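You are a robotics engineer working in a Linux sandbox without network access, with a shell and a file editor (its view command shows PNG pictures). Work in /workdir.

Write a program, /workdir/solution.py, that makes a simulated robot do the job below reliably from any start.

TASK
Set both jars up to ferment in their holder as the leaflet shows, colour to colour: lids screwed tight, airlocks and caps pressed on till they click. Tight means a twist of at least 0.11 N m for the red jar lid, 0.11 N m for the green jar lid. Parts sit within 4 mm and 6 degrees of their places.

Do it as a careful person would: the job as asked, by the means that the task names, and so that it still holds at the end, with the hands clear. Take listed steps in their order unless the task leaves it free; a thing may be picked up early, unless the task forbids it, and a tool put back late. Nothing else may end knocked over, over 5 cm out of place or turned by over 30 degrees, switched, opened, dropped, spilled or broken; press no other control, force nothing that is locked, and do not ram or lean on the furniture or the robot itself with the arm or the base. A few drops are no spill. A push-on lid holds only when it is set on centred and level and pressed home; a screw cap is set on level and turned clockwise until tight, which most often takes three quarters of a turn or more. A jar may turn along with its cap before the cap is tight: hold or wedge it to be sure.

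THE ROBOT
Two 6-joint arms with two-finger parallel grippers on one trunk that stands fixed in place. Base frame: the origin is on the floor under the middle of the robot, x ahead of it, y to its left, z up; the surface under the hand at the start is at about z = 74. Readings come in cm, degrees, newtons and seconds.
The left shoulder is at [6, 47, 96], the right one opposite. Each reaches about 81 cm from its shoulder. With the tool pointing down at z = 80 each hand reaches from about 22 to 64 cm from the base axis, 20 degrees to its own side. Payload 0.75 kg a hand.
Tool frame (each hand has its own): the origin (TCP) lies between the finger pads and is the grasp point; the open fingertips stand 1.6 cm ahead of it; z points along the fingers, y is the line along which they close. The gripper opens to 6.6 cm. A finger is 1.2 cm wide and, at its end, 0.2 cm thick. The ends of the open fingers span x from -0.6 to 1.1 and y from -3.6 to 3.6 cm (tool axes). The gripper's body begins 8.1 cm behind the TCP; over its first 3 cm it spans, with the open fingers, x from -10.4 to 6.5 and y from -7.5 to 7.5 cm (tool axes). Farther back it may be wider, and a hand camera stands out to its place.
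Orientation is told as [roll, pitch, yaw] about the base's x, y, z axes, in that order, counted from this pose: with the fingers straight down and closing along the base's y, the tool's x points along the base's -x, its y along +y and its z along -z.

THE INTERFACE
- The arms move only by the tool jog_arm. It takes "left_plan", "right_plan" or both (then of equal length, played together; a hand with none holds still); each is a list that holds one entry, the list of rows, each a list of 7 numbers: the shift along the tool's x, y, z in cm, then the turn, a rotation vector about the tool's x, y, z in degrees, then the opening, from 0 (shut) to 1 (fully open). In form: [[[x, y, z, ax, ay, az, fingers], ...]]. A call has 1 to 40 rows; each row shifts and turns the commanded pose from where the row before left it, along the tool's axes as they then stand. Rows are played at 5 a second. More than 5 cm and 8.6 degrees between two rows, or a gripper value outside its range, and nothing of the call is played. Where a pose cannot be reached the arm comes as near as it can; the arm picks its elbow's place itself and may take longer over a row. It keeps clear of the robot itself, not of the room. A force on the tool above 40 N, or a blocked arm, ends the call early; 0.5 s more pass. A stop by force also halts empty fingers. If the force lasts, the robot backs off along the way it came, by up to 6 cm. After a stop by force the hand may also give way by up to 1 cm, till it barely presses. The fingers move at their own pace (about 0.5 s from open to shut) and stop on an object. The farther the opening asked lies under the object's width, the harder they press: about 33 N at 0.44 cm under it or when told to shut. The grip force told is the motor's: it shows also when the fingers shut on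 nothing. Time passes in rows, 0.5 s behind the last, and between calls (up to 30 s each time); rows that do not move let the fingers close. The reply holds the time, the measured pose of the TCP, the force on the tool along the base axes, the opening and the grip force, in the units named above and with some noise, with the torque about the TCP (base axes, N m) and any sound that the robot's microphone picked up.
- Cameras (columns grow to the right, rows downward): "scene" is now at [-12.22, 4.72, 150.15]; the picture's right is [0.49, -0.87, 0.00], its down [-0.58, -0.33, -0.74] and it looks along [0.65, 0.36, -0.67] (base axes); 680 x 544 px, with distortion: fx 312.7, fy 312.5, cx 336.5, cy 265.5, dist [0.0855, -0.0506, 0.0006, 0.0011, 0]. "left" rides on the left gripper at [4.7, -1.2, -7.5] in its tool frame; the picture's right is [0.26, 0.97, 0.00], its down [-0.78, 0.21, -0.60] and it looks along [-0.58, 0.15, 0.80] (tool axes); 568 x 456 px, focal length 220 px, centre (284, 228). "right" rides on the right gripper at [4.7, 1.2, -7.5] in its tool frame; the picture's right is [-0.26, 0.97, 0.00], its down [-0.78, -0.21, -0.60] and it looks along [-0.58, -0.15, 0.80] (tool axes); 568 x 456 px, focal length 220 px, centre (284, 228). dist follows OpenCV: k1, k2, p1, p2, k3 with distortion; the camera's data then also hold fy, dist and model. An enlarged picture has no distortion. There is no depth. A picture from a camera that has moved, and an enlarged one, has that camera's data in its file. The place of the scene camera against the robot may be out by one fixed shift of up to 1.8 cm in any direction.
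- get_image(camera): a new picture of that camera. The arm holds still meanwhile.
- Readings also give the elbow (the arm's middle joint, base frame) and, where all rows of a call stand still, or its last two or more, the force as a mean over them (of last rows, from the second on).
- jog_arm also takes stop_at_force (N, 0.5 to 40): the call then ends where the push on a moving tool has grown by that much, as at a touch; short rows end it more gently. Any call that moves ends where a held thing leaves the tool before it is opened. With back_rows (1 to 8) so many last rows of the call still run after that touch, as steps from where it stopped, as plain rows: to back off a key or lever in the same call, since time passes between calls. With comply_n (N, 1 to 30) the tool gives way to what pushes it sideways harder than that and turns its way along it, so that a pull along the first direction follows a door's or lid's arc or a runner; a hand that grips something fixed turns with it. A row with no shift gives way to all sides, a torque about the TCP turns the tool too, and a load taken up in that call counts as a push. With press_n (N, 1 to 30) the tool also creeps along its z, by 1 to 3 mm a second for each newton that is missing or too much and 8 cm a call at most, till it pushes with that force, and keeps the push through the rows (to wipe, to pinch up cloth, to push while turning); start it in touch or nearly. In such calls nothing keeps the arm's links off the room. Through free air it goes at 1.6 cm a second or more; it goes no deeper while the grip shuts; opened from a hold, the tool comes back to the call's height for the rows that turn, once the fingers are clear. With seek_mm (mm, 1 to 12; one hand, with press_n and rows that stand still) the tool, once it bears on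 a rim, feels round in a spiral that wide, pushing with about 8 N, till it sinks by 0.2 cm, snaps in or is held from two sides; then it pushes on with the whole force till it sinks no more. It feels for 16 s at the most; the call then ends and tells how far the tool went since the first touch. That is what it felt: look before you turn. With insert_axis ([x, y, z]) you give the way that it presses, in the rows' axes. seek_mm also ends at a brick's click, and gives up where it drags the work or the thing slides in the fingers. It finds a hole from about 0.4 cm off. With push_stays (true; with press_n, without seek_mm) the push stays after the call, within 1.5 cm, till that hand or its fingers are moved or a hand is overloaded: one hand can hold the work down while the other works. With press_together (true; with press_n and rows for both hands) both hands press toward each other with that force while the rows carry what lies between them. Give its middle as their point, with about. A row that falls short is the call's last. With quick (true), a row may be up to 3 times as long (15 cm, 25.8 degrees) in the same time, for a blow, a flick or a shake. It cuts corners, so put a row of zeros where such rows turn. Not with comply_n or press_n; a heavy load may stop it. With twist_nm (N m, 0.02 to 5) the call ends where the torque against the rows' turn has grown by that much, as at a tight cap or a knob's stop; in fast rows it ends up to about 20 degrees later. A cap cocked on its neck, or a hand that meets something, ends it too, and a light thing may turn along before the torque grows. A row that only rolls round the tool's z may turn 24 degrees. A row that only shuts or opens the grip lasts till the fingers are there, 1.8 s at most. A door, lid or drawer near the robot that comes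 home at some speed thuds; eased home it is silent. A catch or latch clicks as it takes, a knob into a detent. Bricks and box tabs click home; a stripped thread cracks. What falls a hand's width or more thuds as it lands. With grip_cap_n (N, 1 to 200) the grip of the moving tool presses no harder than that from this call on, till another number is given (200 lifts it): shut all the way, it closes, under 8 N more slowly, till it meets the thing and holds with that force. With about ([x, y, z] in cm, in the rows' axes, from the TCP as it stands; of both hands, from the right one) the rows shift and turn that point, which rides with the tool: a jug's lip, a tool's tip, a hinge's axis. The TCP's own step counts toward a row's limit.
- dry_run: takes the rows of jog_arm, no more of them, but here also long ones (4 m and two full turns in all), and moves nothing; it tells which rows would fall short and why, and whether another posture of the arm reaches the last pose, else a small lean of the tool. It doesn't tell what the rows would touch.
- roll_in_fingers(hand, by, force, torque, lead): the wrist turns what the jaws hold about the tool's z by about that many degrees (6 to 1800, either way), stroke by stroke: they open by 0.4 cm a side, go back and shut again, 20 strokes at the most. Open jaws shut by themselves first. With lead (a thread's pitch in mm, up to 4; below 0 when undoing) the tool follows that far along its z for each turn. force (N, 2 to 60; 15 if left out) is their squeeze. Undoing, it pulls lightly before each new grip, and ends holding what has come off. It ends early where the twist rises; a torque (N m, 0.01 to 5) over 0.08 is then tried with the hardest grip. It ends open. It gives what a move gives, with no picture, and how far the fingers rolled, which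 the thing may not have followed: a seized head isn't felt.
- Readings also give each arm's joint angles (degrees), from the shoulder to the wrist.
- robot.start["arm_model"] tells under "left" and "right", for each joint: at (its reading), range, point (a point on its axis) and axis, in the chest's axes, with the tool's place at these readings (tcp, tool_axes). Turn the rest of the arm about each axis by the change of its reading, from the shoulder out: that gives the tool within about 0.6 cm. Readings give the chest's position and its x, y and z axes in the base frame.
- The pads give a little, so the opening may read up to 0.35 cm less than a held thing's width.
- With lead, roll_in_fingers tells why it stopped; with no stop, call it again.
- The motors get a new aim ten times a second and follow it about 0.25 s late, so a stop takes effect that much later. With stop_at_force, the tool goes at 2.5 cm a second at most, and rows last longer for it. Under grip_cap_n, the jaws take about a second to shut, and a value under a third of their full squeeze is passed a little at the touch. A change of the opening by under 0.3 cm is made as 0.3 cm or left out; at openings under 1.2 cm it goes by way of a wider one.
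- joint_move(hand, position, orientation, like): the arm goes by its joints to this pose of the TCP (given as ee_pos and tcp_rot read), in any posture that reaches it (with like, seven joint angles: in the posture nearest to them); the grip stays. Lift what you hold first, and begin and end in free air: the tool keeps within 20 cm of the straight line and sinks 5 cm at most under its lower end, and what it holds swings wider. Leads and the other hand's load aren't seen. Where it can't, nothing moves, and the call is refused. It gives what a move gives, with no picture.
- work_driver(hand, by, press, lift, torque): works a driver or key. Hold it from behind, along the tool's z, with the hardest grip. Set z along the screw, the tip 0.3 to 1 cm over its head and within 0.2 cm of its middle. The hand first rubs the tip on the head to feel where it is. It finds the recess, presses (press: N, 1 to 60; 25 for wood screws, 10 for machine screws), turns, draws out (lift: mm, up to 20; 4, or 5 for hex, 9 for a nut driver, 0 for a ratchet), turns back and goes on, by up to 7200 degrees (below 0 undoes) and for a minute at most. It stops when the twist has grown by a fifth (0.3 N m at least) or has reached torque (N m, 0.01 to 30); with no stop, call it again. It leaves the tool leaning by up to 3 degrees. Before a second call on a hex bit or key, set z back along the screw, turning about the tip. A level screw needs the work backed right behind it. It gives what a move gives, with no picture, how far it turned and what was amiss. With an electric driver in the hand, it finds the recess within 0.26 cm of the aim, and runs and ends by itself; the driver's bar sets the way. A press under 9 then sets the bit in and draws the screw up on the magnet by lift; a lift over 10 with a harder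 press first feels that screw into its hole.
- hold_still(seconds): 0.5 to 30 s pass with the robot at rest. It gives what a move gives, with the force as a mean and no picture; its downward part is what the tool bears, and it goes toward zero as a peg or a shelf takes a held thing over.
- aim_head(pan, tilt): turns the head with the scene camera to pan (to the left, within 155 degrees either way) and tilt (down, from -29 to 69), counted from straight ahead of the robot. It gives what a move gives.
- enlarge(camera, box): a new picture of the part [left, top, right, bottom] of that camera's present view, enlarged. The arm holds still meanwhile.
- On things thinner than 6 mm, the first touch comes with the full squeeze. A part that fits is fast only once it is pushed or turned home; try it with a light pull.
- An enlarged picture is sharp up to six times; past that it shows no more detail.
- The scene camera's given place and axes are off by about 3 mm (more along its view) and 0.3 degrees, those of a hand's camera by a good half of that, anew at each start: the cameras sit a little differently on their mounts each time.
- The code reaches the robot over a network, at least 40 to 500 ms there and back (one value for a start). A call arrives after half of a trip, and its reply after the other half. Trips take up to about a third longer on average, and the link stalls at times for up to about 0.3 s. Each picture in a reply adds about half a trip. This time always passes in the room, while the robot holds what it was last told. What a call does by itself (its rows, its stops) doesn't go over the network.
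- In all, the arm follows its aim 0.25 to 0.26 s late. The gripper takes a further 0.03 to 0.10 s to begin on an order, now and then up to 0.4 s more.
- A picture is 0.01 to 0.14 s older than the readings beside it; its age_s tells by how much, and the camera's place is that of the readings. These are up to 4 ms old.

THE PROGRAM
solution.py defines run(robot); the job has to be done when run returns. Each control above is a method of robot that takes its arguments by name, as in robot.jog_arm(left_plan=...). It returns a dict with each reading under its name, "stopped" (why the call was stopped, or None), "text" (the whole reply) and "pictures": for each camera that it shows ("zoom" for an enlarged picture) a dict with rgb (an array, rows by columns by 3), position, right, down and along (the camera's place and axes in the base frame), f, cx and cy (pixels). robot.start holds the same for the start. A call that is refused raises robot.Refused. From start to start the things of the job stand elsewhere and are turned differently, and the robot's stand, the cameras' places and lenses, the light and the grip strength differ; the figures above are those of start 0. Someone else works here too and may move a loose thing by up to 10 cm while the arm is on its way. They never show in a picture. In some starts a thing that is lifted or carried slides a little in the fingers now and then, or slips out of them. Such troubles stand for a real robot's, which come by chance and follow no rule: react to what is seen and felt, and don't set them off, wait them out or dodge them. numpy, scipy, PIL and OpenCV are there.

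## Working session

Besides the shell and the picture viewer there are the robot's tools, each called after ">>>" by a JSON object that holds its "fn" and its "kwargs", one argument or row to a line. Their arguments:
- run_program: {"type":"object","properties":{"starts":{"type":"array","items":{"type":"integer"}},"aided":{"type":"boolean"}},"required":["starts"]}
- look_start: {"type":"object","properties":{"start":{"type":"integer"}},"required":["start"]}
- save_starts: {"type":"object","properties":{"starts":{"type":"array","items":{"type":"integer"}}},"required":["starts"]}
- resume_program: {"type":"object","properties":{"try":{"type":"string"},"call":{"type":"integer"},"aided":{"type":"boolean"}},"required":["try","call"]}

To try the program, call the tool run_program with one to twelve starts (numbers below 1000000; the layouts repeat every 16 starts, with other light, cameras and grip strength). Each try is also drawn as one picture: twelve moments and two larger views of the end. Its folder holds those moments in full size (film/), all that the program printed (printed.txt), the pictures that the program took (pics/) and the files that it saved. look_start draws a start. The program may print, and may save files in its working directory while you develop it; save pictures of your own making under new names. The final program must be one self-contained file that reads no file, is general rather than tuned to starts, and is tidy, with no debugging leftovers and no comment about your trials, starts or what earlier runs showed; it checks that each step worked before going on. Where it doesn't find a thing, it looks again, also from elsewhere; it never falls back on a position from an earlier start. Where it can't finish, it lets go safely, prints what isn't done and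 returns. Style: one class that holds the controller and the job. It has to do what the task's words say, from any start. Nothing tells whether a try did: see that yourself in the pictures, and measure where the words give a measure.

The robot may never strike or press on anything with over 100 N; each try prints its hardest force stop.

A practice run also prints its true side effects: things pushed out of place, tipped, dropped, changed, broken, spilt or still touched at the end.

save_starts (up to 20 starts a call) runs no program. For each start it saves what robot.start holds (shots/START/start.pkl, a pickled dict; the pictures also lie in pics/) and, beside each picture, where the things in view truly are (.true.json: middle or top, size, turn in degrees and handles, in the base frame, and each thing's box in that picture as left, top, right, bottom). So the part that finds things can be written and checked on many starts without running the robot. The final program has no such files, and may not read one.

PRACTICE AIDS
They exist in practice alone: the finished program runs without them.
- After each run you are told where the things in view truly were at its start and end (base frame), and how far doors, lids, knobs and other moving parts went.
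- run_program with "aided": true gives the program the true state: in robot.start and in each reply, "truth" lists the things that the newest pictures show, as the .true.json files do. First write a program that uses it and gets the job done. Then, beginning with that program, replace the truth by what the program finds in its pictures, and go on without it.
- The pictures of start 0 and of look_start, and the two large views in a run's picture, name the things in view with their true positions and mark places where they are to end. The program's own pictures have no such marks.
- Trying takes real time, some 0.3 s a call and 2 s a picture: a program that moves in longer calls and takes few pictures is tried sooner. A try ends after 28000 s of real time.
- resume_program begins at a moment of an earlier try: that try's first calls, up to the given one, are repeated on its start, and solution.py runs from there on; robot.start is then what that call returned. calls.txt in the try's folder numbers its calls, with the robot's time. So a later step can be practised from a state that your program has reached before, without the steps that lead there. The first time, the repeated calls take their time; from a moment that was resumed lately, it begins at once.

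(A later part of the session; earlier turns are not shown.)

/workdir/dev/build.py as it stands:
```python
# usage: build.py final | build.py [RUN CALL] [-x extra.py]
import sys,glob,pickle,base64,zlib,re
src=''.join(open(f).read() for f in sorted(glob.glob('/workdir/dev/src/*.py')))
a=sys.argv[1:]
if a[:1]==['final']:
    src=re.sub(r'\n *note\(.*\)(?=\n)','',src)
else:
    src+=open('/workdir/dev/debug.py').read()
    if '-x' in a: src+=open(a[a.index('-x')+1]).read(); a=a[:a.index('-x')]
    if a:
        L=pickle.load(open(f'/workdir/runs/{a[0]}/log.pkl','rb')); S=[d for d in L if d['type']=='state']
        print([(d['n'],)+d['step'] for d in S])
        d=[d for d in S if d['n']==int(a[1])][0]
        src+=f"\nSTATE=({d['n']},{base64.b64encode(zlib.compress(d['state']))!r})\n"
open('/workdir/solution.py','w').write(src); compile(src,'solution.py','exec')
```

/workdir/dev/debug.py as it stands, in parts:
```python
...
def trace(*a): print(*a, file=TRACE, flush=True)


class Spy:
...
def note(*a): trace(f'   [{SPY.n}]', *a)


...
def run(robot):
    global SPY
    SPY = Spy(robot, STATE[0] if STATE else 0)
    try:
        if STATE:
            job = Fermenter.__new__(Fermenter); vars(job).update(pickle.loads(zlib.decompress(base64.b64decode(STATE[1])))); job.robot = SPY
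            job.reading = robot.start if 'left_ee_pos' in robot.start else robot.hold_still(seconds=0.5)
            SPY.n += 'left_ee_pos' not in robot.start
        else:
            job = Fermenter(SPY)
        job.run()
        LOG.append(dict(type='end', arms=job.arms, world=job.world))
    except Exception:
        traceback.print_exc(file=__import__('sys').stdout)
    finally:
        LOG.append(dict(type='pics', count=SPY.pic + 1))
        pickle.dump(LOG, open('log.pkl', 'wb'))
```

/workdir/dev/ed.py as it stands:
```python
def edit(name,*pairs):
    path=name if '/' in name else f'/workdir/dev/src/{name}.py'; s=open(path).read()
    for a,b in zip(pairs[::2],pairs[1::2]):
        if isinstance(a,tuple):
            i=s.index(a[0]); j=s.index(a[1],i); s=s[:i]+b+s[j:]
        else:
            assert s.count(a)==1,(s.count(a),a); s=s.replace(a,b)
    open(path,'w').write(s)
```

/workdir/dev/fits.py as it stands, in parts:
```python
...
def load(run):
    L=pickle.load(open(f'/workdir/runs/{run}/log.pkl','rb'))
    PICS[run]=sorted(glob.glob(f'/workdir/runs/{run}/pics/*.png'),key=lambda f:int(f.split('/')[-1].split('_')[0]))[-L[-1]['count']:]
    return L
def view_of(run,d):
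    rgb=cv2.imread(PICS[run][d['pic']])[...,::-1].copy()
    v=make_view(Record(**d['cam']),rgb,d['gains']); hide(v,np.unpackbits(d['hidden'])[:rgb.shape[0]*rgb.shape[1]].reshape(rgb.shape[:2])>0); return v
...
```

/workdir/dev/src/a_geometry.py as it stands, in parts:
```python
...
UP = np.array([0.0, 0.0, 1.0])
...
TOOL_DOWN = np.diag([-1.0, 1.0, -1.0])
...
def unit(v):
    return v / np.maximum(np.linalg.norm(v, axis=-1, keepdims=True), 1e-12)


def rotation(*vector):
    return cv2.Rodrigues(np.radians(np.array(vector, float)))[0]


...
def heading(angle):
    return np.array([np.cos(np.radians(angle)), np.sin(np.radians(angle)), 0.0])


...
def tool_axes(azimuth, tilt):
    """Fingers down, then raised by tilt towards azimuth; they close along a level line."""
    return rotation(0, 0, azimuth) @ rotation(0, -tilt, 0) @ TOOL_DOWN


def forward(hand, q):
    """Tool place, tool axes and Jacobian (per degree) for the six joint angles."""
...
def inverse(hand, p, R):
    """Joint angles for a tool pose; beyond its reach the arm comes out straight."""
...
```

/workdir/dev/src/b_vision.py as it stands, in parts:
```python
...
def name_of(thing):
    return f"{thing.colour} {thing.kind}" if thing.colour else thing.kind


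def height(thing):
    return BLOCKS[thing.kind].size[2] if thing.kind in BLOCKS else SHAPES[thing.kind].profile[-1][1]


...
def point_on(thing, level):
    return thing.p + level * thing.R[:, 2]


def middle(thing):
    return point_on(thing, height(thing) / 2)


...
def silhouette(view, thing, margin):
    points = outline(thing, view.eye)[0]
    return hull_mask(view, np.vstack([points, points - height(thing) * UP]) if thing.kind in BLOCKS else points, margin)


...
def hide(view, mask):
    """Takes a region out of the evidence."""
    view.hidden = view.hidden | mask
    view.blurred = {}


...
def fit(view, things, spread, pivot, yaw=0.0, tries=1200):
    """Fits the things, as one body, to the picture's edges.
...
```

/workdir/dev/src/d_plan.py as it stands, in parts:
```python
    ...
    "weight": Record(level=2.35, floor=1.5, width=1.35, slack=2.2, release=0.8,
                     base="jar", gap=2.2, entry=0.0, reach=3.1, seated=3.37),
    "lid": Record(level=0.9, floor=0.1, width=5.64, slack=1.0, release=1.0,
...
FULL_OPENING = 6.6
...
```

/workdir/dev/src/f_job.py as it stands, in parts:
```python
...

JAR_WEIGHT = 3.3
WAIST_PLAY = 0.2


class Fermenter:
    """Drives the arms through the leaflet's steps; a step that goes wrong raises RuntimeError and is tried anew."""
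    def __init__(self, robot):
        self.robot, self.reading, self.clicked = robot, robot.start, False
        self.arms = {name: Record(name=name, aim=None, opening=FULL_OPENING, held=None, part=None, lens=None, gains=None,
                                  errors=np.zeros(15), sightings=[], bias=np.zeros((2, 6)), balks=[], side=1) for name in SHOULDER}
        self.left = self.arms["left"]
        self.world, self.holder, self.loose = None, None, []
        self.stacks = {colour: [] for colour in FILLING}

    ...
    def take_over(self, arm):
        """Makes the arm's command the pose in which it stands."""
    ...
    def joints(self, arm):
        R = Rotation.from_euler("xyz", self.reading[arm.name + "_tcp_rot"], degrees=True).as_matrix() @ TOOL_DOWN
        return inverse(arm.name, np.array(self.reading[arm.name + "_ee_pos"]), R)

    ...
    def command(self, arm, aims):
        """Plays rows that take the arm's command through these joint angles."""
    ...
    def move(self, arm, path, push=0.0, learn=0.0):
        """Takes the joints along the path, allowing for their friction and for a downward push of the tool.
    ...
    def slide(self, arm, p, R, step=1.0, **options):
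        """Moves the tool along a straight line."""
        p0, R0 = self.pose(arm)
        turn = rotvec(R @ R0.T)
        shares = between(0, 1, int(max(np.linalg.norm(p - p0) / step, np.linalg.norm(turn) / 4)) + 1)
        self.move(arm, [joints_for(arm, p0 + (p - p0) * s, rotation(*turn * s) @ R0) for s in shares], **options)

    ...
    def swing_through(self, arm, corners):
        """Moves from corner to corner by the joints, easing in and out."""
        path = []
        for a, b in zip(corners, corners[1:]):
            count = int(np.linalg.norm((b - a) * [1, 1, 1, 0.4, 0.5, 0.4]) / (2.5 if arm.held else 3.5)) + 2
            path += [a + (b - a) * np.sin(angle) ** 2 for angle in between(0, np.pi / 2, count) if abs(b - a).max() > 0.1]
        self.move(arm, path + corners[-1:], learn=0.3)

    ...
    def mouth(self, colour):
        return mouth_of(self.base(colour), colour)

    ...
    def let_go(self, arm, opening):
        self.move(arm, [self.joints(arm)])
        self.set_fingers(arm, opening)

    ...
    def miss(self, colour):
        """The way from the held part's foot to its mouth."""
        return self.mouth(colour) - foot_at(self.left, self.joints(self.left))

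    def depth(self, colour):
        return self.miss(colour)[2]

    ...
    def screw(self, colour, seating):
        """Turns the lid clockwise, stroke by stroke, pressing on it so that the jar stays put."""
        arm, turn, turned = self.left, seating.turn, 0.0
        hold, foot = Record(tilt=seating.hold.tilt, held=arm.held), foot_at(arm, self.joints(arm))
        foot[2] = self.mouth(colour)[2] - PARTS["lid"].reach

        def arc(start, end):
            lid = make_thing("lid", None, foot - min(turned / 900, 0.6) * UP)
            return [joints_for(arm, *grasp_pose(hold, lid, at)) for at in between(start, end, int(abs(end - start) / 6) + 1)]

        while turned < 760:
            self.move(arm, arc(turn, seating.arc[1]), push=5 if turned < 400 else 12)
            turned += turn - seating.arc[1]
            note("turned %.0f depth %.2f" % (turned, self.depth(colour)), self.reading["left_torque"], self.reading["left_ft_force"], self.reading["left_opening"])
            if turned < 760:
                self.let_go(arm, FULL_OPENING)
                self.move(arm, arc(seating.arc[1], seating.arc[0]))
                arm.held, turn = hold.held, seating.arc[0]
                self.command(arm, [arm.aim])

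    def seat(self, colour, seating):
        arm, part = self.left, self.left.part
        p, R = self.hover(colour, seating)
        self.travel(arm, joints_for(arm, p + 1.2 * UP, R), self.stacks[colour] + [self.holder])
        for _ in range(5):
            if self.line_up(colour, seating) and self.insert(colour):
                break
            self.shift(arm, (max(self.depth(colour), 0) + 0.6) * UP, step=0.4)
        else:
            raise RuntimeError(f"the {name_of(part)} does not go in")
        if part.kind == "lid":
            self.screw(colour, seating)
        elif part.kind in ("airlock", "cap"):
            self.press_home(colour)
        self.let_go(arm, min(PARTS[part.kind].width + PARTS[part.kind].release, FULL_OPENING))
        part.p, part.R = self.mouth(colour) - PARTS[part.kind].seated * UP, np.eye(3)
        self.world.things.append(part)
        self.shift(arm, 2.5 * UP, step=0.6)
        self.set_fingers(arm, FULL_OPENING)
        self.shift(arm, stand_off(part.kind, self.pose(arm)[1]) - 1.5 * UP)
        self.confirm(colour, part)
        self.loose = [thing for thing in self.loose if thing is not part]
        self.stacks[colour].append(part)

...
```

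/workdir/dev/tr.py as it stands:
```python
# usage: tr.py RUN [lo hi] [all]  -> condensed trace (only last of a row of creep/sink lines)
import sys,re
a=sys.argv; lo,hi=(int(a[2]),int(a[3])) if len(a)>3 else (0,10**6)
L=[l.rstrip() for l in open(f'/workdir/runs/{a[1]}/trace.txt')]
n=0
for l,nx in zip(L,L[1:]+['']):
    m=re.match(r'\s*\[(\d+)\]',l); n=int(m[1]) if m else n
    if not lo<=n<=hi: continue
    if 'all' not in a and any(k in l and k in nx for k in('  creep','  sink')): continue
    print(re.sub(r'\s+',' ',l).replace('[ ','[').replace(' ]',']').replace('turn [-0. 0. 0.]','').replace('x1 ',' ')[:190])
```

```bash
cd /workdir/dev && python3 - <<'E'
from ed import edit
edit('b_vision',('    "jar": Record(profile','    "float": Record'),
'''    "jar": Record(profile=[(2.95, 0.3), (2.95, 9.0), (2.58, 10.3), (2.58, 11.52)],
                  rings=[(2.58, 11.52), (2.23, 11.52), (2.91, 0.12)],
                  paint=[(1.5, 7.4, None), (1.3, 6.4, None), (2.4, 11.52, "pale")]),
    "weight": Record(profile=[(2.05, 0.14), (2.05, 1.09), (0.68, 1.09), (0.68, 2.0), (0.8, 2.2), (0.8, 2.68),
                              (0.6, 2.89)],
                     rings=[(2.05, 0.14), (2.05, 1.09), (0.68, 1.15), (0.8, 2.68), (0.6, 2.89)],
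                     paint=[(1.7, 0.8, "pale"), (0.4, 2.2, "pale")]),
    "lid": Record(profile=[(2.925, 0), (2.925, 1.6), (2.82, 1.74), (1.09, 1.76), (1.09, 2.88)],
                  rings=[(2.925, 0.04), (2.82, 1.74), (1.09, 1.78), (1.09, 2.87), (0.51, 2.88)],
                  paint=[(2.5, 0.4, None), (2.4, 1.4, None), (0.7, 2.5, "dark")]),
    "airlock": Record(profile=[(0.38, 0), (0.47, 0.2), (0.47, 1.5), (0.89, 1.5), (1.65, 2.24), (1.63, 2.56),
                               (1.63, 6.82)],
                      rings=[(0.38, 0.0), (0.89, 1.5), (1.65, 2.24), (1.63, 2.56), (1.62, 6.82)],
                      paint=[(0.2, 0.6, None), (1.2, 2.8, None), (1.2, 4.4, None), (1.2, 6.2, None)]),
''')
E
cat > bias2.py <<'E'
# usage: bias2.py [-v] [-old] RUN... -> (true - seen) of base middle minus held middle, refitting hover pictures offline: radial, tangential, z
from fits import *
import re
def nm(t): 
    k,c=t.kind,t.colour
    return {'jar':{'red':'beet jar','green':'bean jar',None:''}[c],'weight':'glass weight','lid':f'{c} jar lid','airlock':f'{c} airlock','float':'airlock float','cap':f'{c} airlock cap','holder':'jar holder'}[k]
H={'jar':11.5,'weight':2.9,'lid':2.88,'airlock':6.82,'float':3.18,'cap':1.3,'holder':3}
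ALL={}
for run in [a for a in sys.argv[1:] if a[0]!='-']:
    L=load(run); C={d['n']:d for d in L if d['type']=='call'}; F=[d for d in L if d['type']=='fit']
    tr=open(f'/workdir/runs/{run}/trace.txt').read(); creeps={int(x) for x in re.findall(r'\[(\d+)\]   creep',tr)}
    for n in [int(x) for x in re.findall(r'\[(\d+)\] miss',tr)]:
        if n+1 not in creeps or 'truth' not in C[n+1]['reply']: continue
        a,b=[d for d in F if d['n']==n][-2:]
        if '-old' in sys.argv: ta,tb=a['out'][0],b['out'][0]; qa,qb=a['quality'],b['quality']
        else:
            v=view_of(run,a); r=fit(v,a['things'],a['spread'],a['pivot'],a['yaw']); ta,qa=r.thing,r.quality
            hide(v,silhouette(v,ta,4)); r=fit(v,b['things'],b['spread'],b['pivot'],b['yaw']); tb,qb=r.thing,r.quality
        def pose(r): return np.array(r['left_ee_pos']),Rotation.from_euler('xyz',r['left_tcp_rot'],degrees=True).as_matrix()@TOOL_DOWN
        p0,R0=pose(C[n-1]['reply']); loc=(middle(ta)-p0)@R0; E=[]; m=n+1
        while m in creeps:
            T=C[m]['reply']['truth']; p,R=pose(C[m]['reply']); c=p+R@loc
            near=lambda t,c: min([np.array(x['centre']) for x in T if x['name']==nm(t)]+[np.zeros(3)],key=lambda x:np.linalg.norm(x-c))
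            E.append(near(tb,middle(tb))-near(ta,c)-(middle(tb)-c)); m+=1
        e=np.mean(E,0); u=unit((middle(ta)-a['cam']['eye'])*[1,1,0]); u=rotation(0,0,a['yaw'])[:,0]; e=np.array([e@u,e@np.cross(UP,u),e[2]])
        if abs(e).max()>1: continue
        if '-v' in sys.argv: print(run,n,name_of(ta),e,'q %.2f %.2f'%(qa,qb))
        ALL.setdefault(ta.kind,{}).setdefault((run,tuple(np.round(tb.p[:2]/4)),ta.colour),[]).append(e)
for k,v in ALL.items():
    v=[np.mean(x,0) for x in v.values()]; print(k,len(v),'mean',np.mean(v,0),'sd',np.std(v,0))
E
python3 bias2.py -old 030_start0; python3 bias2.py -v 030_start0
```

```text
jar 2 mean [ 0.    0.04 -0.01] sd [0.02 0.06 0.02]
weight 2 mean [-0.02  0.01  0.13] sd [0.04 0.02 0.01]
lid 2 mean [ 0.02  0.04 -0.05] sd [0.06 0.02 0.01]
airlock 1 mean [0.12 0.04 0.2 ] sd [0. 0. 0.]
030_start0 49 green jar [ 0.1   0.02 -0.04] q 0.71 0.73
030_start0 90 red jar [ 0.02 -0.02  0.  ] q 0.79 0.77
030_start0 137 weight [ 0.01 -0.    0.07] q 0.85 0.76
030_start0 189 weight [-0.05  0.03  0.07] q 0.84 0.73
030_start0 233 green lid [ 0.08  0.08 -0.05] q 0.86 0.62
030_start0 312 red lid [-0.03 -0.01 -0.05] q 0.89 0.58
030_start0 337 red lid [-0.03 -0.02 -0.02] q 0.85 0.61
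030_start0 361 red lid [-0.05 -0.01 -0.03] q 0.84 0.59
030_start0 381 red lid [ 0.02  0.08 -0.05] q 0.82 0.59
030_start0 460 green airlock [0.06 0.03 0.09] q 0.85 0.76
030_start0 475 green airlock [0.07 0.03 0.07] q 0.86 0.79
030_start0 489 green airlock [0.02 0.05 0.13] q 0.85 0.79
030_start0 502 green airlock [-0.02  0.02  0.12] q 0.86 0.79
030_start0 516 green airlock [0.01 0.03 0.11] q 0.86 0.78
jar 2 mean [ 0.06  0.   -0.02] sd [0.04 0.02 0.02]
weight 2 mean [-0.02  0.01  0.07] sd [0.03 0.02 0.  ]
lid 2 mean [ 0.03  0.04 -0.05] sd [0.05 0.04 0.01]
airlock 1 mean [0.03 0.03 0.1 ] sd [0. 0. 0.]
```

```bash
cd /workdir/dev && python3 - <<'E'
from ed import edit
edit('/workdir/dev/bias2.py',"-(middle(tb)-c))","-(point_on(tb,height(tb))-height(tb)/2*UP-c))")
E
python3 bias2.py -old 030_start0; python3 bias2.py -v 030_start0 | grep -i 'lid\|mean'; python3 tr.py 030_start0 321 328 all;  python3 tr.py 030_start0 345 352 all; python3 tr.py 030_start0 389 398 all; python3 tr.py 030_start0 464 470 all
```

```text
jar 2 mean [ 0.    0.04 -0.01] sd [0.02 0.06 0.02]
weight 2 mean [-0.07 -0.02  0.13] sd [0.01 0.02 0.01]
lid 2 mean [-0.02  0.02 -0.05] sd [0.05 0.02 0.01]
airlock 1 mean [0.12 0.04 0.2 ] sd [0. 0. 0.]
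030_start0 233 green lid [ 0.03  0.05 -0.05] q 0.86 0.62
030_start0 312 red lid [-0.06 -0.03 -0.05] q 0.89 0.58
030_start0 337 red lid [-0.06 -0.03 -0.02] q 0.85 0.61
030_start0 361 red lid [-0.08 -0.02 -0.03] q 0.84 0.59
030_start0 381 red lid [-0.01  0.07 -0.05] q 0.82 0.59
jar 2 mean [ 0.06  0.   -0.02] sd [0.04 0.02 0.02]
weight 2 mean [-0.06 -0.01  0.07] sd [0.01 0.02 0.  ]
lid 2 mean [-0.01  0.02 -0.05] sd [0.04 0.02 0.01]
airlock 1 mean [0.03 0.03 0.1 ] sd [0. 0. 0.]
 [321] creep [0.01 -0.02 -0.41]
 [323] fit lid q0.79 shift [-0.01 0.01 0.01] turn [-0. -0. 0.]
 [323] fit jar q0.31 shift [0.07 0.06 0.] turn [0. -0. -0.]
 [323] close miss [0.04 -0.03 -0.39]
 [324] sink [0.02 -0.01 -0.25] behind 0.00 [0.1, 0.9, 1.4]
 [325] sink [0. 0.02 -0.13] behind 0.01 [-0.8, 0.2, 1.8]
 [326] sink [-0.1 0.07 -0.04] behind 0.05 [0.3, 0.4, 5.6]
 [327] sink [-0.12 0.09 -0.04] behind 0.17 [-0.2, 1.7, 7.0]
 [328] sink [-0.16 0.16 0.] behind 0.26 [2.3, 1.1, 11.2]
 [345] creep [-0.03 0.01 -0.44]
 [347] fit lid q0.79 shift [-0.01 -0. -0.] turn [-0.1 0.1 0.]
 [347] fit jar q0.38 shift [0.03 0.03 -0.] turn [0. 0. -0.]
 [347] close miss [0. -0.01 -0.4]
 [348] sink [-0.02 -0.03 -0.22] behind 0.00 [0.5, -0.1, 2.0]
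 [349] sink [-0.08 0.01 -0.11] behind 0.02 [0.6, -0.6, 2.5]
 [350] sink [-0.08 0.04 -0.06] behind 0.10 [0.3, 0.0, 6.4]
 [351] sink [-0.09 0.05 -0.01] behind 0.17 [1.0, -0.6, 6.1]
 [352] sink [-0.11 0.07 0.01] behind 0.28 [0.3, 0.1, 10.8]
 [389] creep [0.06 -0.04 -0.39]
 [391] fit lid q0.78 shift [-0.01 0. 0.01] turn [-0.1 -0. 0.]
 [391] fit jar q0.42 shift [0.03 0.03 -0.] turn [0. 0. 0.]
 [391] close miss [0.08 -0.06 -0.37]
 [392] sink [0.06 -0.06 -0.22] behind 0.00 [-0.4, 0.0, 2.4]
 [393] sink [0.02 -0.06 -0.13] behind 0.04 [0.3, -0.4, 2.9]
 [394] sink [-0.04 -0.03 0.04] behind 0.00 [0.3, -0.3, 1.9]
 [395] sink [-0.05 -0.02 0.16] behind 0.01 [1.4, 0.3, 2.0]
 [396] sink [-0.06 -0.03 0.29] behind 0.01 [-1.3, 0.2, 2.8]
 [397] sink [-0.04 -0.01 0.41] behind 0.02 [0.6, -0.1, 2.5]
 [398] sink [0.03 -0.05 0.65] behind 0.00 [-0.3, 0.8, 4.5]
[398] t808 cpu25 screw red
 [464] creep [-0.04 0.02 -0.42]
 [466] fit airlock q0.79 shift [0. 0. 0.] turn [-0.2 -0.4 -0.]
 [466] fit lid q0.75 shift [-0. -0.01 0.02] turn [0. 0. -0.]
 [466] close miss [-0.05 0.01 -0.38]
 [467] sink [-0.02 -0.01 -0.24] behind 0.00 [0.2, -1.1, 2.0]
 [468] sink [-0.03 0. -0.16] behind 0.04 [-0.5, 0.0, 2.0]
 [469] sink [-0.07 0. -0.15] behind 0.16 [-0.6, -0.4, 5.2]
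 [470] sink [-0.09 0.02 -0.15] behind 0.29 [-0.6, 0.4, 4.4]
```

```bash
cd /workdir && cat > dev/x2.py <<'E'

def run(robot):
    global SPY
    SPY = Spy(robot)
    job = Fermenter(SPY); arm = job.left
    job.take_over(arm)
    def series(tag, d, n, pre=None):
        R = tool_axes(0, 25)
        job.swing_through(arm, [job.joints(arm), inverse('left', np.array([47., 47, 103]), R)])
        job.slide(arm, np.array([46., 47, 101]), R)
        out = [job.reading['left_ee_pos']]; J = [job.reading['left_joint angles']]
        for k in range(n):
            p, R, _ = forward('left', arm.aim)
            job.command(arm, [inverse('left', p + s, R) for s in ([np.array(d) + pre] if pre else []) + [np.array(d)]])
            out.append(job.reading['left_ee_pos']); J.append(job.reading['left_joint angles'])
        D = np.round(np.diff(out, axis=0) * 100).astype(int); J = np.round(np.diff(J, axis=0) * 10).astype(int)
        print(tag, d, pre)
        for i in range(3): print('  ', 'xyz'[i], ' '.join('%3d' % v for v in D[:, i]))
        for i in (4, 5, 6): print('  ', i + 1, ' '.join('%3d' % v for v in J[:, i]))
    series('a', [-.014, 0, -.02], 36)
    series('b', [0, 0, -.05], 36)
    series('c', [0, 0.02, -.05], 30)
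    series('d', [0, 0, -.15], 24)
    series('e', [-.05, 0.03, -.15], 24)
E
python3 dev/build.py -x dev/x2.py
```

```text
(no output)
```

>>> {"fn": "run_program", "kwargs": {
  "starts": [0]
}}

```text
start 0: the program ran to its end; ended at 202 s after 161 calls; force stops 0; side effects: none; picture: runs/031_start0/film.png
truly, at the start (base frame, cm): jar holder middle [44.5, 27.3, 75.5], turned -4.0 degrees; beet jar middle [51.8, 39.1, 79.7], turned -13.0 degrees; glass weight middle [32.9, 43.2, 75.4], turned 143.0 degrees; airlock float middle [38.7, 13.2, 75.6], turned 77.0 degrees; bean jar middle [56.4, 54.3, 79.7], turned 40.0 degrees; glass weight middle [40.5, 46.8, 75.4], turned 112.0 degrees; airlock float middle [49.3, 4.3, 75.6], turned -167.0 degrees; red jar lid middle [51.3, 11.2, 75.4], turned -27.0 degrees; red airlock middle [42.4, -5.7, 75.6], turned -78.0 degrees; red airlock cap middle [28.0, 31.7, 74.6], turned 139.0 degrees; green jar lid middle [46.5, 55.3, 75.4], turned 165.0 degrees; green airlock middle [26.2, 18.7, 75.6], turned 67.0 degrees; green airlock cap middle [30.4, 5.5, 74.6], turned 119.0 degrees; drying block middle [40.1, 2.3, 75.0], turned -71.0 degrees; square slider middle [41.0, 66.5, 75.5], turned -96.0 degrees; hub nut middle [31.5, 68.0, 74.8], turned 0.0 degrees
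truly, at the end (base frame, cm): jar holder middle [44.5, 27.3, 75.5], turned -4.0 degrees; beet jar middle [51.8, 39.1, 79.7], turned -13.0 degrees; glass weight middle [32.9, 43.2, 75.4], turned 143.0 degrees; airlock float middle [38.7, 13.2, 75.6], turned 77.0 degrees; bean jar middle [56.4, 54.3, 79.7], turned 40.0 degrees; glass weight middle [40.5, 46.8, 75.4], turned 112.0 degrees; airlock float middle [49.3, 4.3, 75.6], turned -167.0 degrees; red jar lid middle [51.3, 11.2, 75.4], turned -27.0 degrees; red airlock middle [42.4, -5.7, 75.6], turned -78.0 degrees; red airlock cap middle [28.0, 31.7, 74.6], turned 139.0 degrees; green jar lid middle [46.5, 55.3, 75.4], turned 165.0 degrees; green airlock middle [26.2, 18.7, 75.6], turned 67.0 degrees; green airlock cap middle [30.4, 5.5, 74.6], turned 119.0 degrees; drying block middle [40.1, 2.3, 75.0], turned -71.0 degrees; square slider middle [41.0, 66.5, 75.5], turned -96.0 degrees; spinner lid middle [53.0, 70.0, 75.2], turned -65.0 degrees
0  -2 -10 -11  -3
   5   0  -1   0   0   0   0   0   0   0   0   0   0   0   0   0   0   0   0   0   0   0   0   0   0   0   0   0   0   0   0   0   0   0   0   0   0
   6   0   0  -2   0  -1  -1   0  -3   0   0  -2   0  -2   0   0  -2   0  -2   0  -2  -1  -1   0   0  -2   0  -2  -1   0  -1   0  -3   0   0  -3   0
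   7   0   0   0   0   0   0   0   0   0   0   0   0   0   0   0   0   0   0   0   1   0   0   0   0   0   0   0   0   0   0   0   0   0   0   0   0
c [0, 0.02, -0.05] None
   x  -2  -1   1  -1   0   3  -4  -2   0  -1  -2  -1   1  -1   4  -2   1  -1   3  -1  -3   2  -2   0  -2   2  -4   2   0   2
   y  -1   0   0   1  -2   0   3   3   0   8   1  -2   0   1  10   1   1   0   1   0  11   0   1   3   1   1   0   1  -2   0
   z  -1  -1  -3   0   0   1  -6  -4   0  -3  -5   0   0  -1  -6  -2   0  -2   0  -2  -3  -3  -2  -7  -3  -1   0  -4  -3  -1
   5   0   0   0   0   0   0   1   0   0   1   0   0   0   0   1   0   0   0   0   0   1   0   0   1   0   1   0   0   0   0
   6   0   0  -2  -1   0  -2   0  -1  -1  -2   0  -1  -1   0  -2   0  -1   0  -2  -1   0  -2   0  -1   0  -1  -1  -2   0  -1
   7   0   0   0   0   0  -1   0   0  -1  -2   0   0   0   0  -2   0   0   0  -1   0  -2   0   0  -2   0   0   0   0   0   0
d [0, 0, -0.15] None
   x   2   0  -2   1  -3  -7   4  -2  -6   2  -4  -1   1  -6   3  -3   1   0   5 -10  -1   3   3  -7
   y   1   1   0  -1   1   1   0  -1   0   0   0   2   0   1   0  -1   2   1   0   0  -2   0   2   0
   z  -5  -9 -10 -12 -13 -12   0 -18 -11  -5 -12 -14  -5 -18  -1 -11 -13  -9  -2 -19 -12  -4 -12 -21
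   5   1   0   0   0   0   0   0   0   0   0   0   0   0   0   0   0   1   0   0   0   0   0   0   0
   6  -2  -3  -3  -4  -3  -2  -3  -3  -2  -3  -2  -3  -4  -3  -2  -3  -3  -4  -2  -3  -3  -2  -3  -3
   7   0  -1   0   0   0   0   0   0   0   0   0  -1   0   0   0   0   0   0   0   0   0   0   0   0
e [-0.05, 0.03, -0.15] None
   x  -4  -9  -7  -7  -3  -5   0  -7  -6  -3 -10  -1  -8  -6  -5 -10   1 -10  -1  -6  -6  -6   0  -6
   y   5  -2   7   1   4   4  -1   7   3  -1   4   1   3   2   3   6   0   1   5   6   3   2   0   4
   z  -9 -14 -13 -13 -16 -16  -8 -15 -16  -9 -22 -13 -14 -15 -11 -25  -4 -19  -5 -22 -10 -14  -5 -14
   5   1   0   1   0   0   0   0   1   1   0   0   0   1   0   0   1   0   1   0   1   1   0   0   1
   6  -3  -3  -2  -3  -4  -3  -3  -2  -3  -2  -4  -3  -2  -5  -1  -4  -3  -3  -2  -5  -2  -2  -2  -4
   7  -1   0  -2   0  -1  -1   0  -1  -1   0  -1   0  -1  -1  -1  -1   0  -1  -1  -2  -1   0   0  -2
```

```bash
cd /workdir && cat runs/031_start0/printed.txt
```

```text
a [-0.014, 0, -0.02] None
   x  -2  -1  -1  -2   0  -2  -1  -1  -2  -2  -2  -3  -2  -2  -1   0  -1  -2  -2  -2  -1  -2  -2   0  -1  -1  -1  -2   0  -2  -1   0  -2  -1  -1  -1
   y   0  -1   0   1   1   0   0   0  -2   0   0  -1   0   0   0   3   0   0   0   0   0   0   0   0  -1   0   1   0   1   0   0   0   0   0   0   0
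   z  -1  -1   0   0  -4   0  -1   0  -2  -1  -2  -4  -1  -3  -1  -2  -1  -3  -1  -1  -2  -1  -1  -1   0  -1   0  -1  -5  -1   0  -2  -1  -3  -1  -1
   5   0   0   0   0   0   0   0   0   0   0   0   0   0   0   0   0   0   0   0   0   0   0   0   0   0   0   0   0   0   0   0   0   0   0   0   0
   6   0   0  -1   0  -1  -1   0   0   0  -1   0  -1   0   0  -1   0   0  -1   0   0  -1   0   0  -1   0   0   0   0  -3   0   0  -1   0   0   0  -1
   7   1   0   0   0   0   0   0   0   0   0   0   0   0   0   0   0   0   0   0   0   0   0   0   0   0   0   0   0   0   0   0   0   0   0   0   0
b [0, 0, -0.05] None
   x  -1  -2  -2  -1  -1  -2  -1   5  -1  -2   4  -1  -1  -2  -1   4  -1  -6  -1   0  -1   2  -1  -1   6  -2   1  -1  -1   4  -2   6  -1  -8  -1  -2
   y   0   0  -2   0   0   1   0   1   0   0   0   0   2   0   0   0  -1  -3   0   3  -1   0  -1   0   0   0   0   0   1   1   1   0   0  -1  -3  -1
   z   0  -1  -6  -1  -3  -5  -1   2  -1  -1   1  -2  -6  -2  -1   1  -1 -10  -2  -5  -2   0  -1  -1   1  -2  -4  -3  -2  -2  -2   0  -2 -10 -11  -3
   5   0  -1   0   0   0   0   0   0   0   0   0   0   0   0   0   0   0   0   0   0   0   0   0   0   0   0   0   0   0   0   0   0   0   0   0   0
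   6   0   0  -2   0  -1  -1   0  -3   0   0  -2   0  -2   0   0  -2   0  -2   0  -2  -1  -1   0   0  -2   0  -2  -1   0  -1   0  -3   0   0  -3   0
   7   0   0   0   0   0   0   0   0   0   0   0   0   0   0   0   0   0   0   0   1   0   0   0   0   0   0   0   0   0   0   0   0   0   0   0   0
c [0, 0.02, -0.05] None
   x  -2  -1   1  -1   0   3  -4  -2   0  -1  -2  -1   1  -1   4  -2   1  -1   3  -1  -3   2  -2   0  -2   2  -4   2   0   2
   y  -1   0   0   1  -2   0   3   3   0   8   1  -2   0   1  10   1   1   0   1   0  11   0   1   3   1   1   0   1  -2   0
   z  -1  -1  -3   0   0   1  -6  -4   0  -3  -5   0   0  -1  -6  -2   0  -2   0  -2  -3  -3  -2  -7  -3  -1   0  -4  -3  -1
   5   0   0   0   0   0   0   1   0   0   1   0   0   0   0   1   0   0   0   0   0   1   0   0   1   0   1   0   0   0   0
   6   0   0  -2  -1   0  -2   0  -1  -1  -2   0  -1  -1   0  -2   0  -1   0  -2  -1   0  -2   0  -1   0  -1  -1  -2   0  -1
   7   0   0   0   0   0  -1   0   0  -1  -2   0   0   0   0  -2   0   0   0  -1   0  -2   0   0  -2   0   0   0   0   0   0
d [0, 0, -0.15] None
   x   2   0  -2   1  -3  -7   4  -2  -6   2  -4  -1   1  -6   3  -3   1   0   5 -10  -1   3   3  -7
   y   1   1   0  -1   1   1   0  -1   0   0   0   2   0   1   0  -1   2   1   0   0  -2   0   2   0
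   z  -5  -9 -10 -12 -13 -12   0 -18 -11  -5 -12 -14  -5 -18  -1 -11 -13  -9  -2 -19 -12  -4 -12 -21
   5   1   0   0   0   0   0   0   0   0   0   0   0   0   0   0   0   1   0   0   0   0   0   0   0
   6  -2  -3  -3  -4  -3  -2  -3  -3  -2  -3  -2  -3  -4  -3  -2  -3  -3  -4  -2  -3  -3  -2  -3  -3
   7   0  -1   0   0   0   0   0   0   0   0   0  -1   0   0   0   0   0   0   0   0   0   0   0   0
e [-0.05, 0.03, -0.15] None
   x  -4  -9  -7  -7  -3  -5   0  -7  -6  -3 -10  -1  -8  -6  -5 -10   1 -10  -1  -6  -6  -6   0  -6
   y   5  -2   7   1   4   4  -1   7   3  -1   4   1   3   2   3   6   0   1   5   6   3   2   0   4
   z  -9 -14 -13 -13 -16 -16  -8 -15 -16  -9 -22 -13 -14 -15 -11 -25  -4 -19  -5 -22 -10 -14  -5 -14
   5   1   0   1   0   0   0   0   1   1   0   0   0   1   0   0   1   0   1   0   1   1   0   0   1
   6  -3  -3  -2  -3  -4  -3  -3  -2  -3  -2  -4  -3  -2  -5  -1  -4  -3  -3  -2  -5  -2  -2  -2  -4
   7  -1   0  -2   0  -1  -1   0  -1  -1   0  -1   0  -1  -1  -1  -1   0  -1  -1  -2  -1   0   0  -2
```

```bash
cd /workdir
cd dev && python3 - <<'E'
from ed import edit
edit('f_job',
'''        """The way from the held part's foot to its mouth."""
        return self.mouth(colour) - foot_at''','''        """The way from the held part's foot to the point of its mouth that it aims at."""
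        return self.mouth(colour) + self.nudge - foot_at''',
"        self.world, self.holder, self.loose = None, None, []\n","        self.world, self.holder, self.loose, self.nudge = None, None, [], np.zeros(3)\n",
'''        for _ in range(5):
            if self.line_up''','''        for nudge in NUDGES:
            self.nudge = nudge * heading(seating.turn)
            if self.line_up''',
"WAIST_PLAY = 0.2\n","WAIST_PLAY = 0.2\nNUDGES = [0.0, -0.08, 0.08, 0.0, -0.14, 0.14]\n",
('        while turned < 760:','    def seat(self'),
'''        free = []
        while turned < 1200:
            self.move(arm, arc(turn, seating.arc[1]), push=5 if turned < 430 else 12)
            twist = self.reading["left_torque"][2]
            free += [twist] * (turned < 300)
            turned += turn - seating.arc[1]
            note("turned %.0f depth %.2f" % (turned, self.depth(colour)), self.reading["left_torque"], self.reading["left_ft_force"], self.reading["left_opening"])
            if turned > 590 and twist - np.median(free) > 2 * TIGHT:
                return
            self.let_go(arm, FULL_OPENING)
            self.move(arm, arc(seating.arc[1], seating.arc[0]))
            arm.held, turn = hold.held, seating.arc[0]
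            self.command(arm, [arm.aim])
        raise RuntimeError(f"the {colour} lid does not come tight")

''',"JAR_WEIGHT = 3.3\n","JAR_WEIGHT = 3.3\nTIGHT = 0.11\n")
edit('d_plan','gap=2.2, entry=0.0, reach=3.1,','gap=2.2, entry=0.0, reach=2.85,')
edit('/workdir/dev/debug.py',"job = Fermenter.__new__(Fermenter); vars","job = Fermenter(SPY); vars")
E
cd .. && python3 dev/build.py 030_start0 446
```

```text
[(36, 'jar', 'green'), (77, 'jar', 'red'), (120, 'weight', 'green'), (171, 'weight', 'red'), (220, 'lid', 'green'), (299, 'lid', 'red'), (446, 'airlock', 'green')]
```

>>> {"fn": "resume_program", "kwargs": {
  "try": "030_start0",
  "call": 446,
  "aided": true
}}

```text
start 0: the program ran to its end; ended at 1694 s after 380 calls; force stops 0; side effects: none; picture: runs/032_start0/film.png
truly, at the start (base frame, cm): jar holder middle [44.5, 27.3, 75.5], turned -4.0 degrees; beet jar middle [51.8, 39.1, 79.7], turned -13.0 degrees; glass weight middle [32.9, 43.2, 75.4], turned 143.0 degrees; airlock float middle [38.7, 13.2, 75.6], turned 77.0 degrees; bean jar middle [56.4, 54.3, 79.7], turned 40.0 degrees; glass weight middle [40.5, 46.8, 75.4], turned 112.0 degrees; airlock float middle [49.3, 4.3, 75.6], turned -167.0 degrees; red jar lid middle [51.3, 11.2, 75.4], turned -27.0 degrees; red airlock middle [42.4, -5.7, 75.6], turned -78.0 degrees; red airlock cap middle [28.0, 31.7, 74.6], turned 139.0 degrees; green jar lid middle [46.5, 55.3, 75.4], turned 165.0 degrees; green airlock middle [26.2, 18.7, 75.6], turned 67.0 degrees; green airlock cap middle [30.4, 5.5, 74.6], turned 119.0 degrees; drying block middle [40.1, 2.3, 75.0], turned -71.0 degrees; square slider middle [41.0, 66.5, 75.5], turned -96.0 degrees; hub nut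 middle [31.5, 68.0, 74.8], turned 0.0 degrees
truly, at the end (base frame, cm): jar holder middle [44.5, 27.5, 75.5], turned -4.0 degrees; beet jar middle [39.1, 27.9, 80.5], turned -8.0 degrees; glass weight middle [39.2, 27.9, 84.4], turned 84.0 degrees; airlock float middle [39.3, 27.9, 90.8], turned -99.0 degrees; bean jar middle [50.1, 27.1, 80.5], turned 56.0 degrees; glass weight middle [50.2, 27.1, 84.4], turned 93.0 degrees; airlock float middle [50.1, 27.1, 90.8], turned -147.0 degrees; red jar lid middle [39.1, 27.9, 86.5], turned -149.0 degrees; red airlock middle [39.1, 27.9, 89.8], turned 100.0 degrees; red airlock cap middle [39.1, 27.9, 93.2], turned -123.0 degrees; green jar lid middle [50.1, 27.1, 86.5], turned -33.0 degrees; green airlock middle [50.1, 27.1, 89.8], turned 126.0 degrees; green airlock cap middle [50.1, 27.1, 93.1], turned 113.0 degrees; hub nut middle [31.5, 68.0, 74.8], turned 0.0 degrees; square slider middle [41.0, 66.5, 75.5], turned -96.0 degrees; lock peg middle [31.5, 76.0, 76.1], turned -90.0 degrees
```

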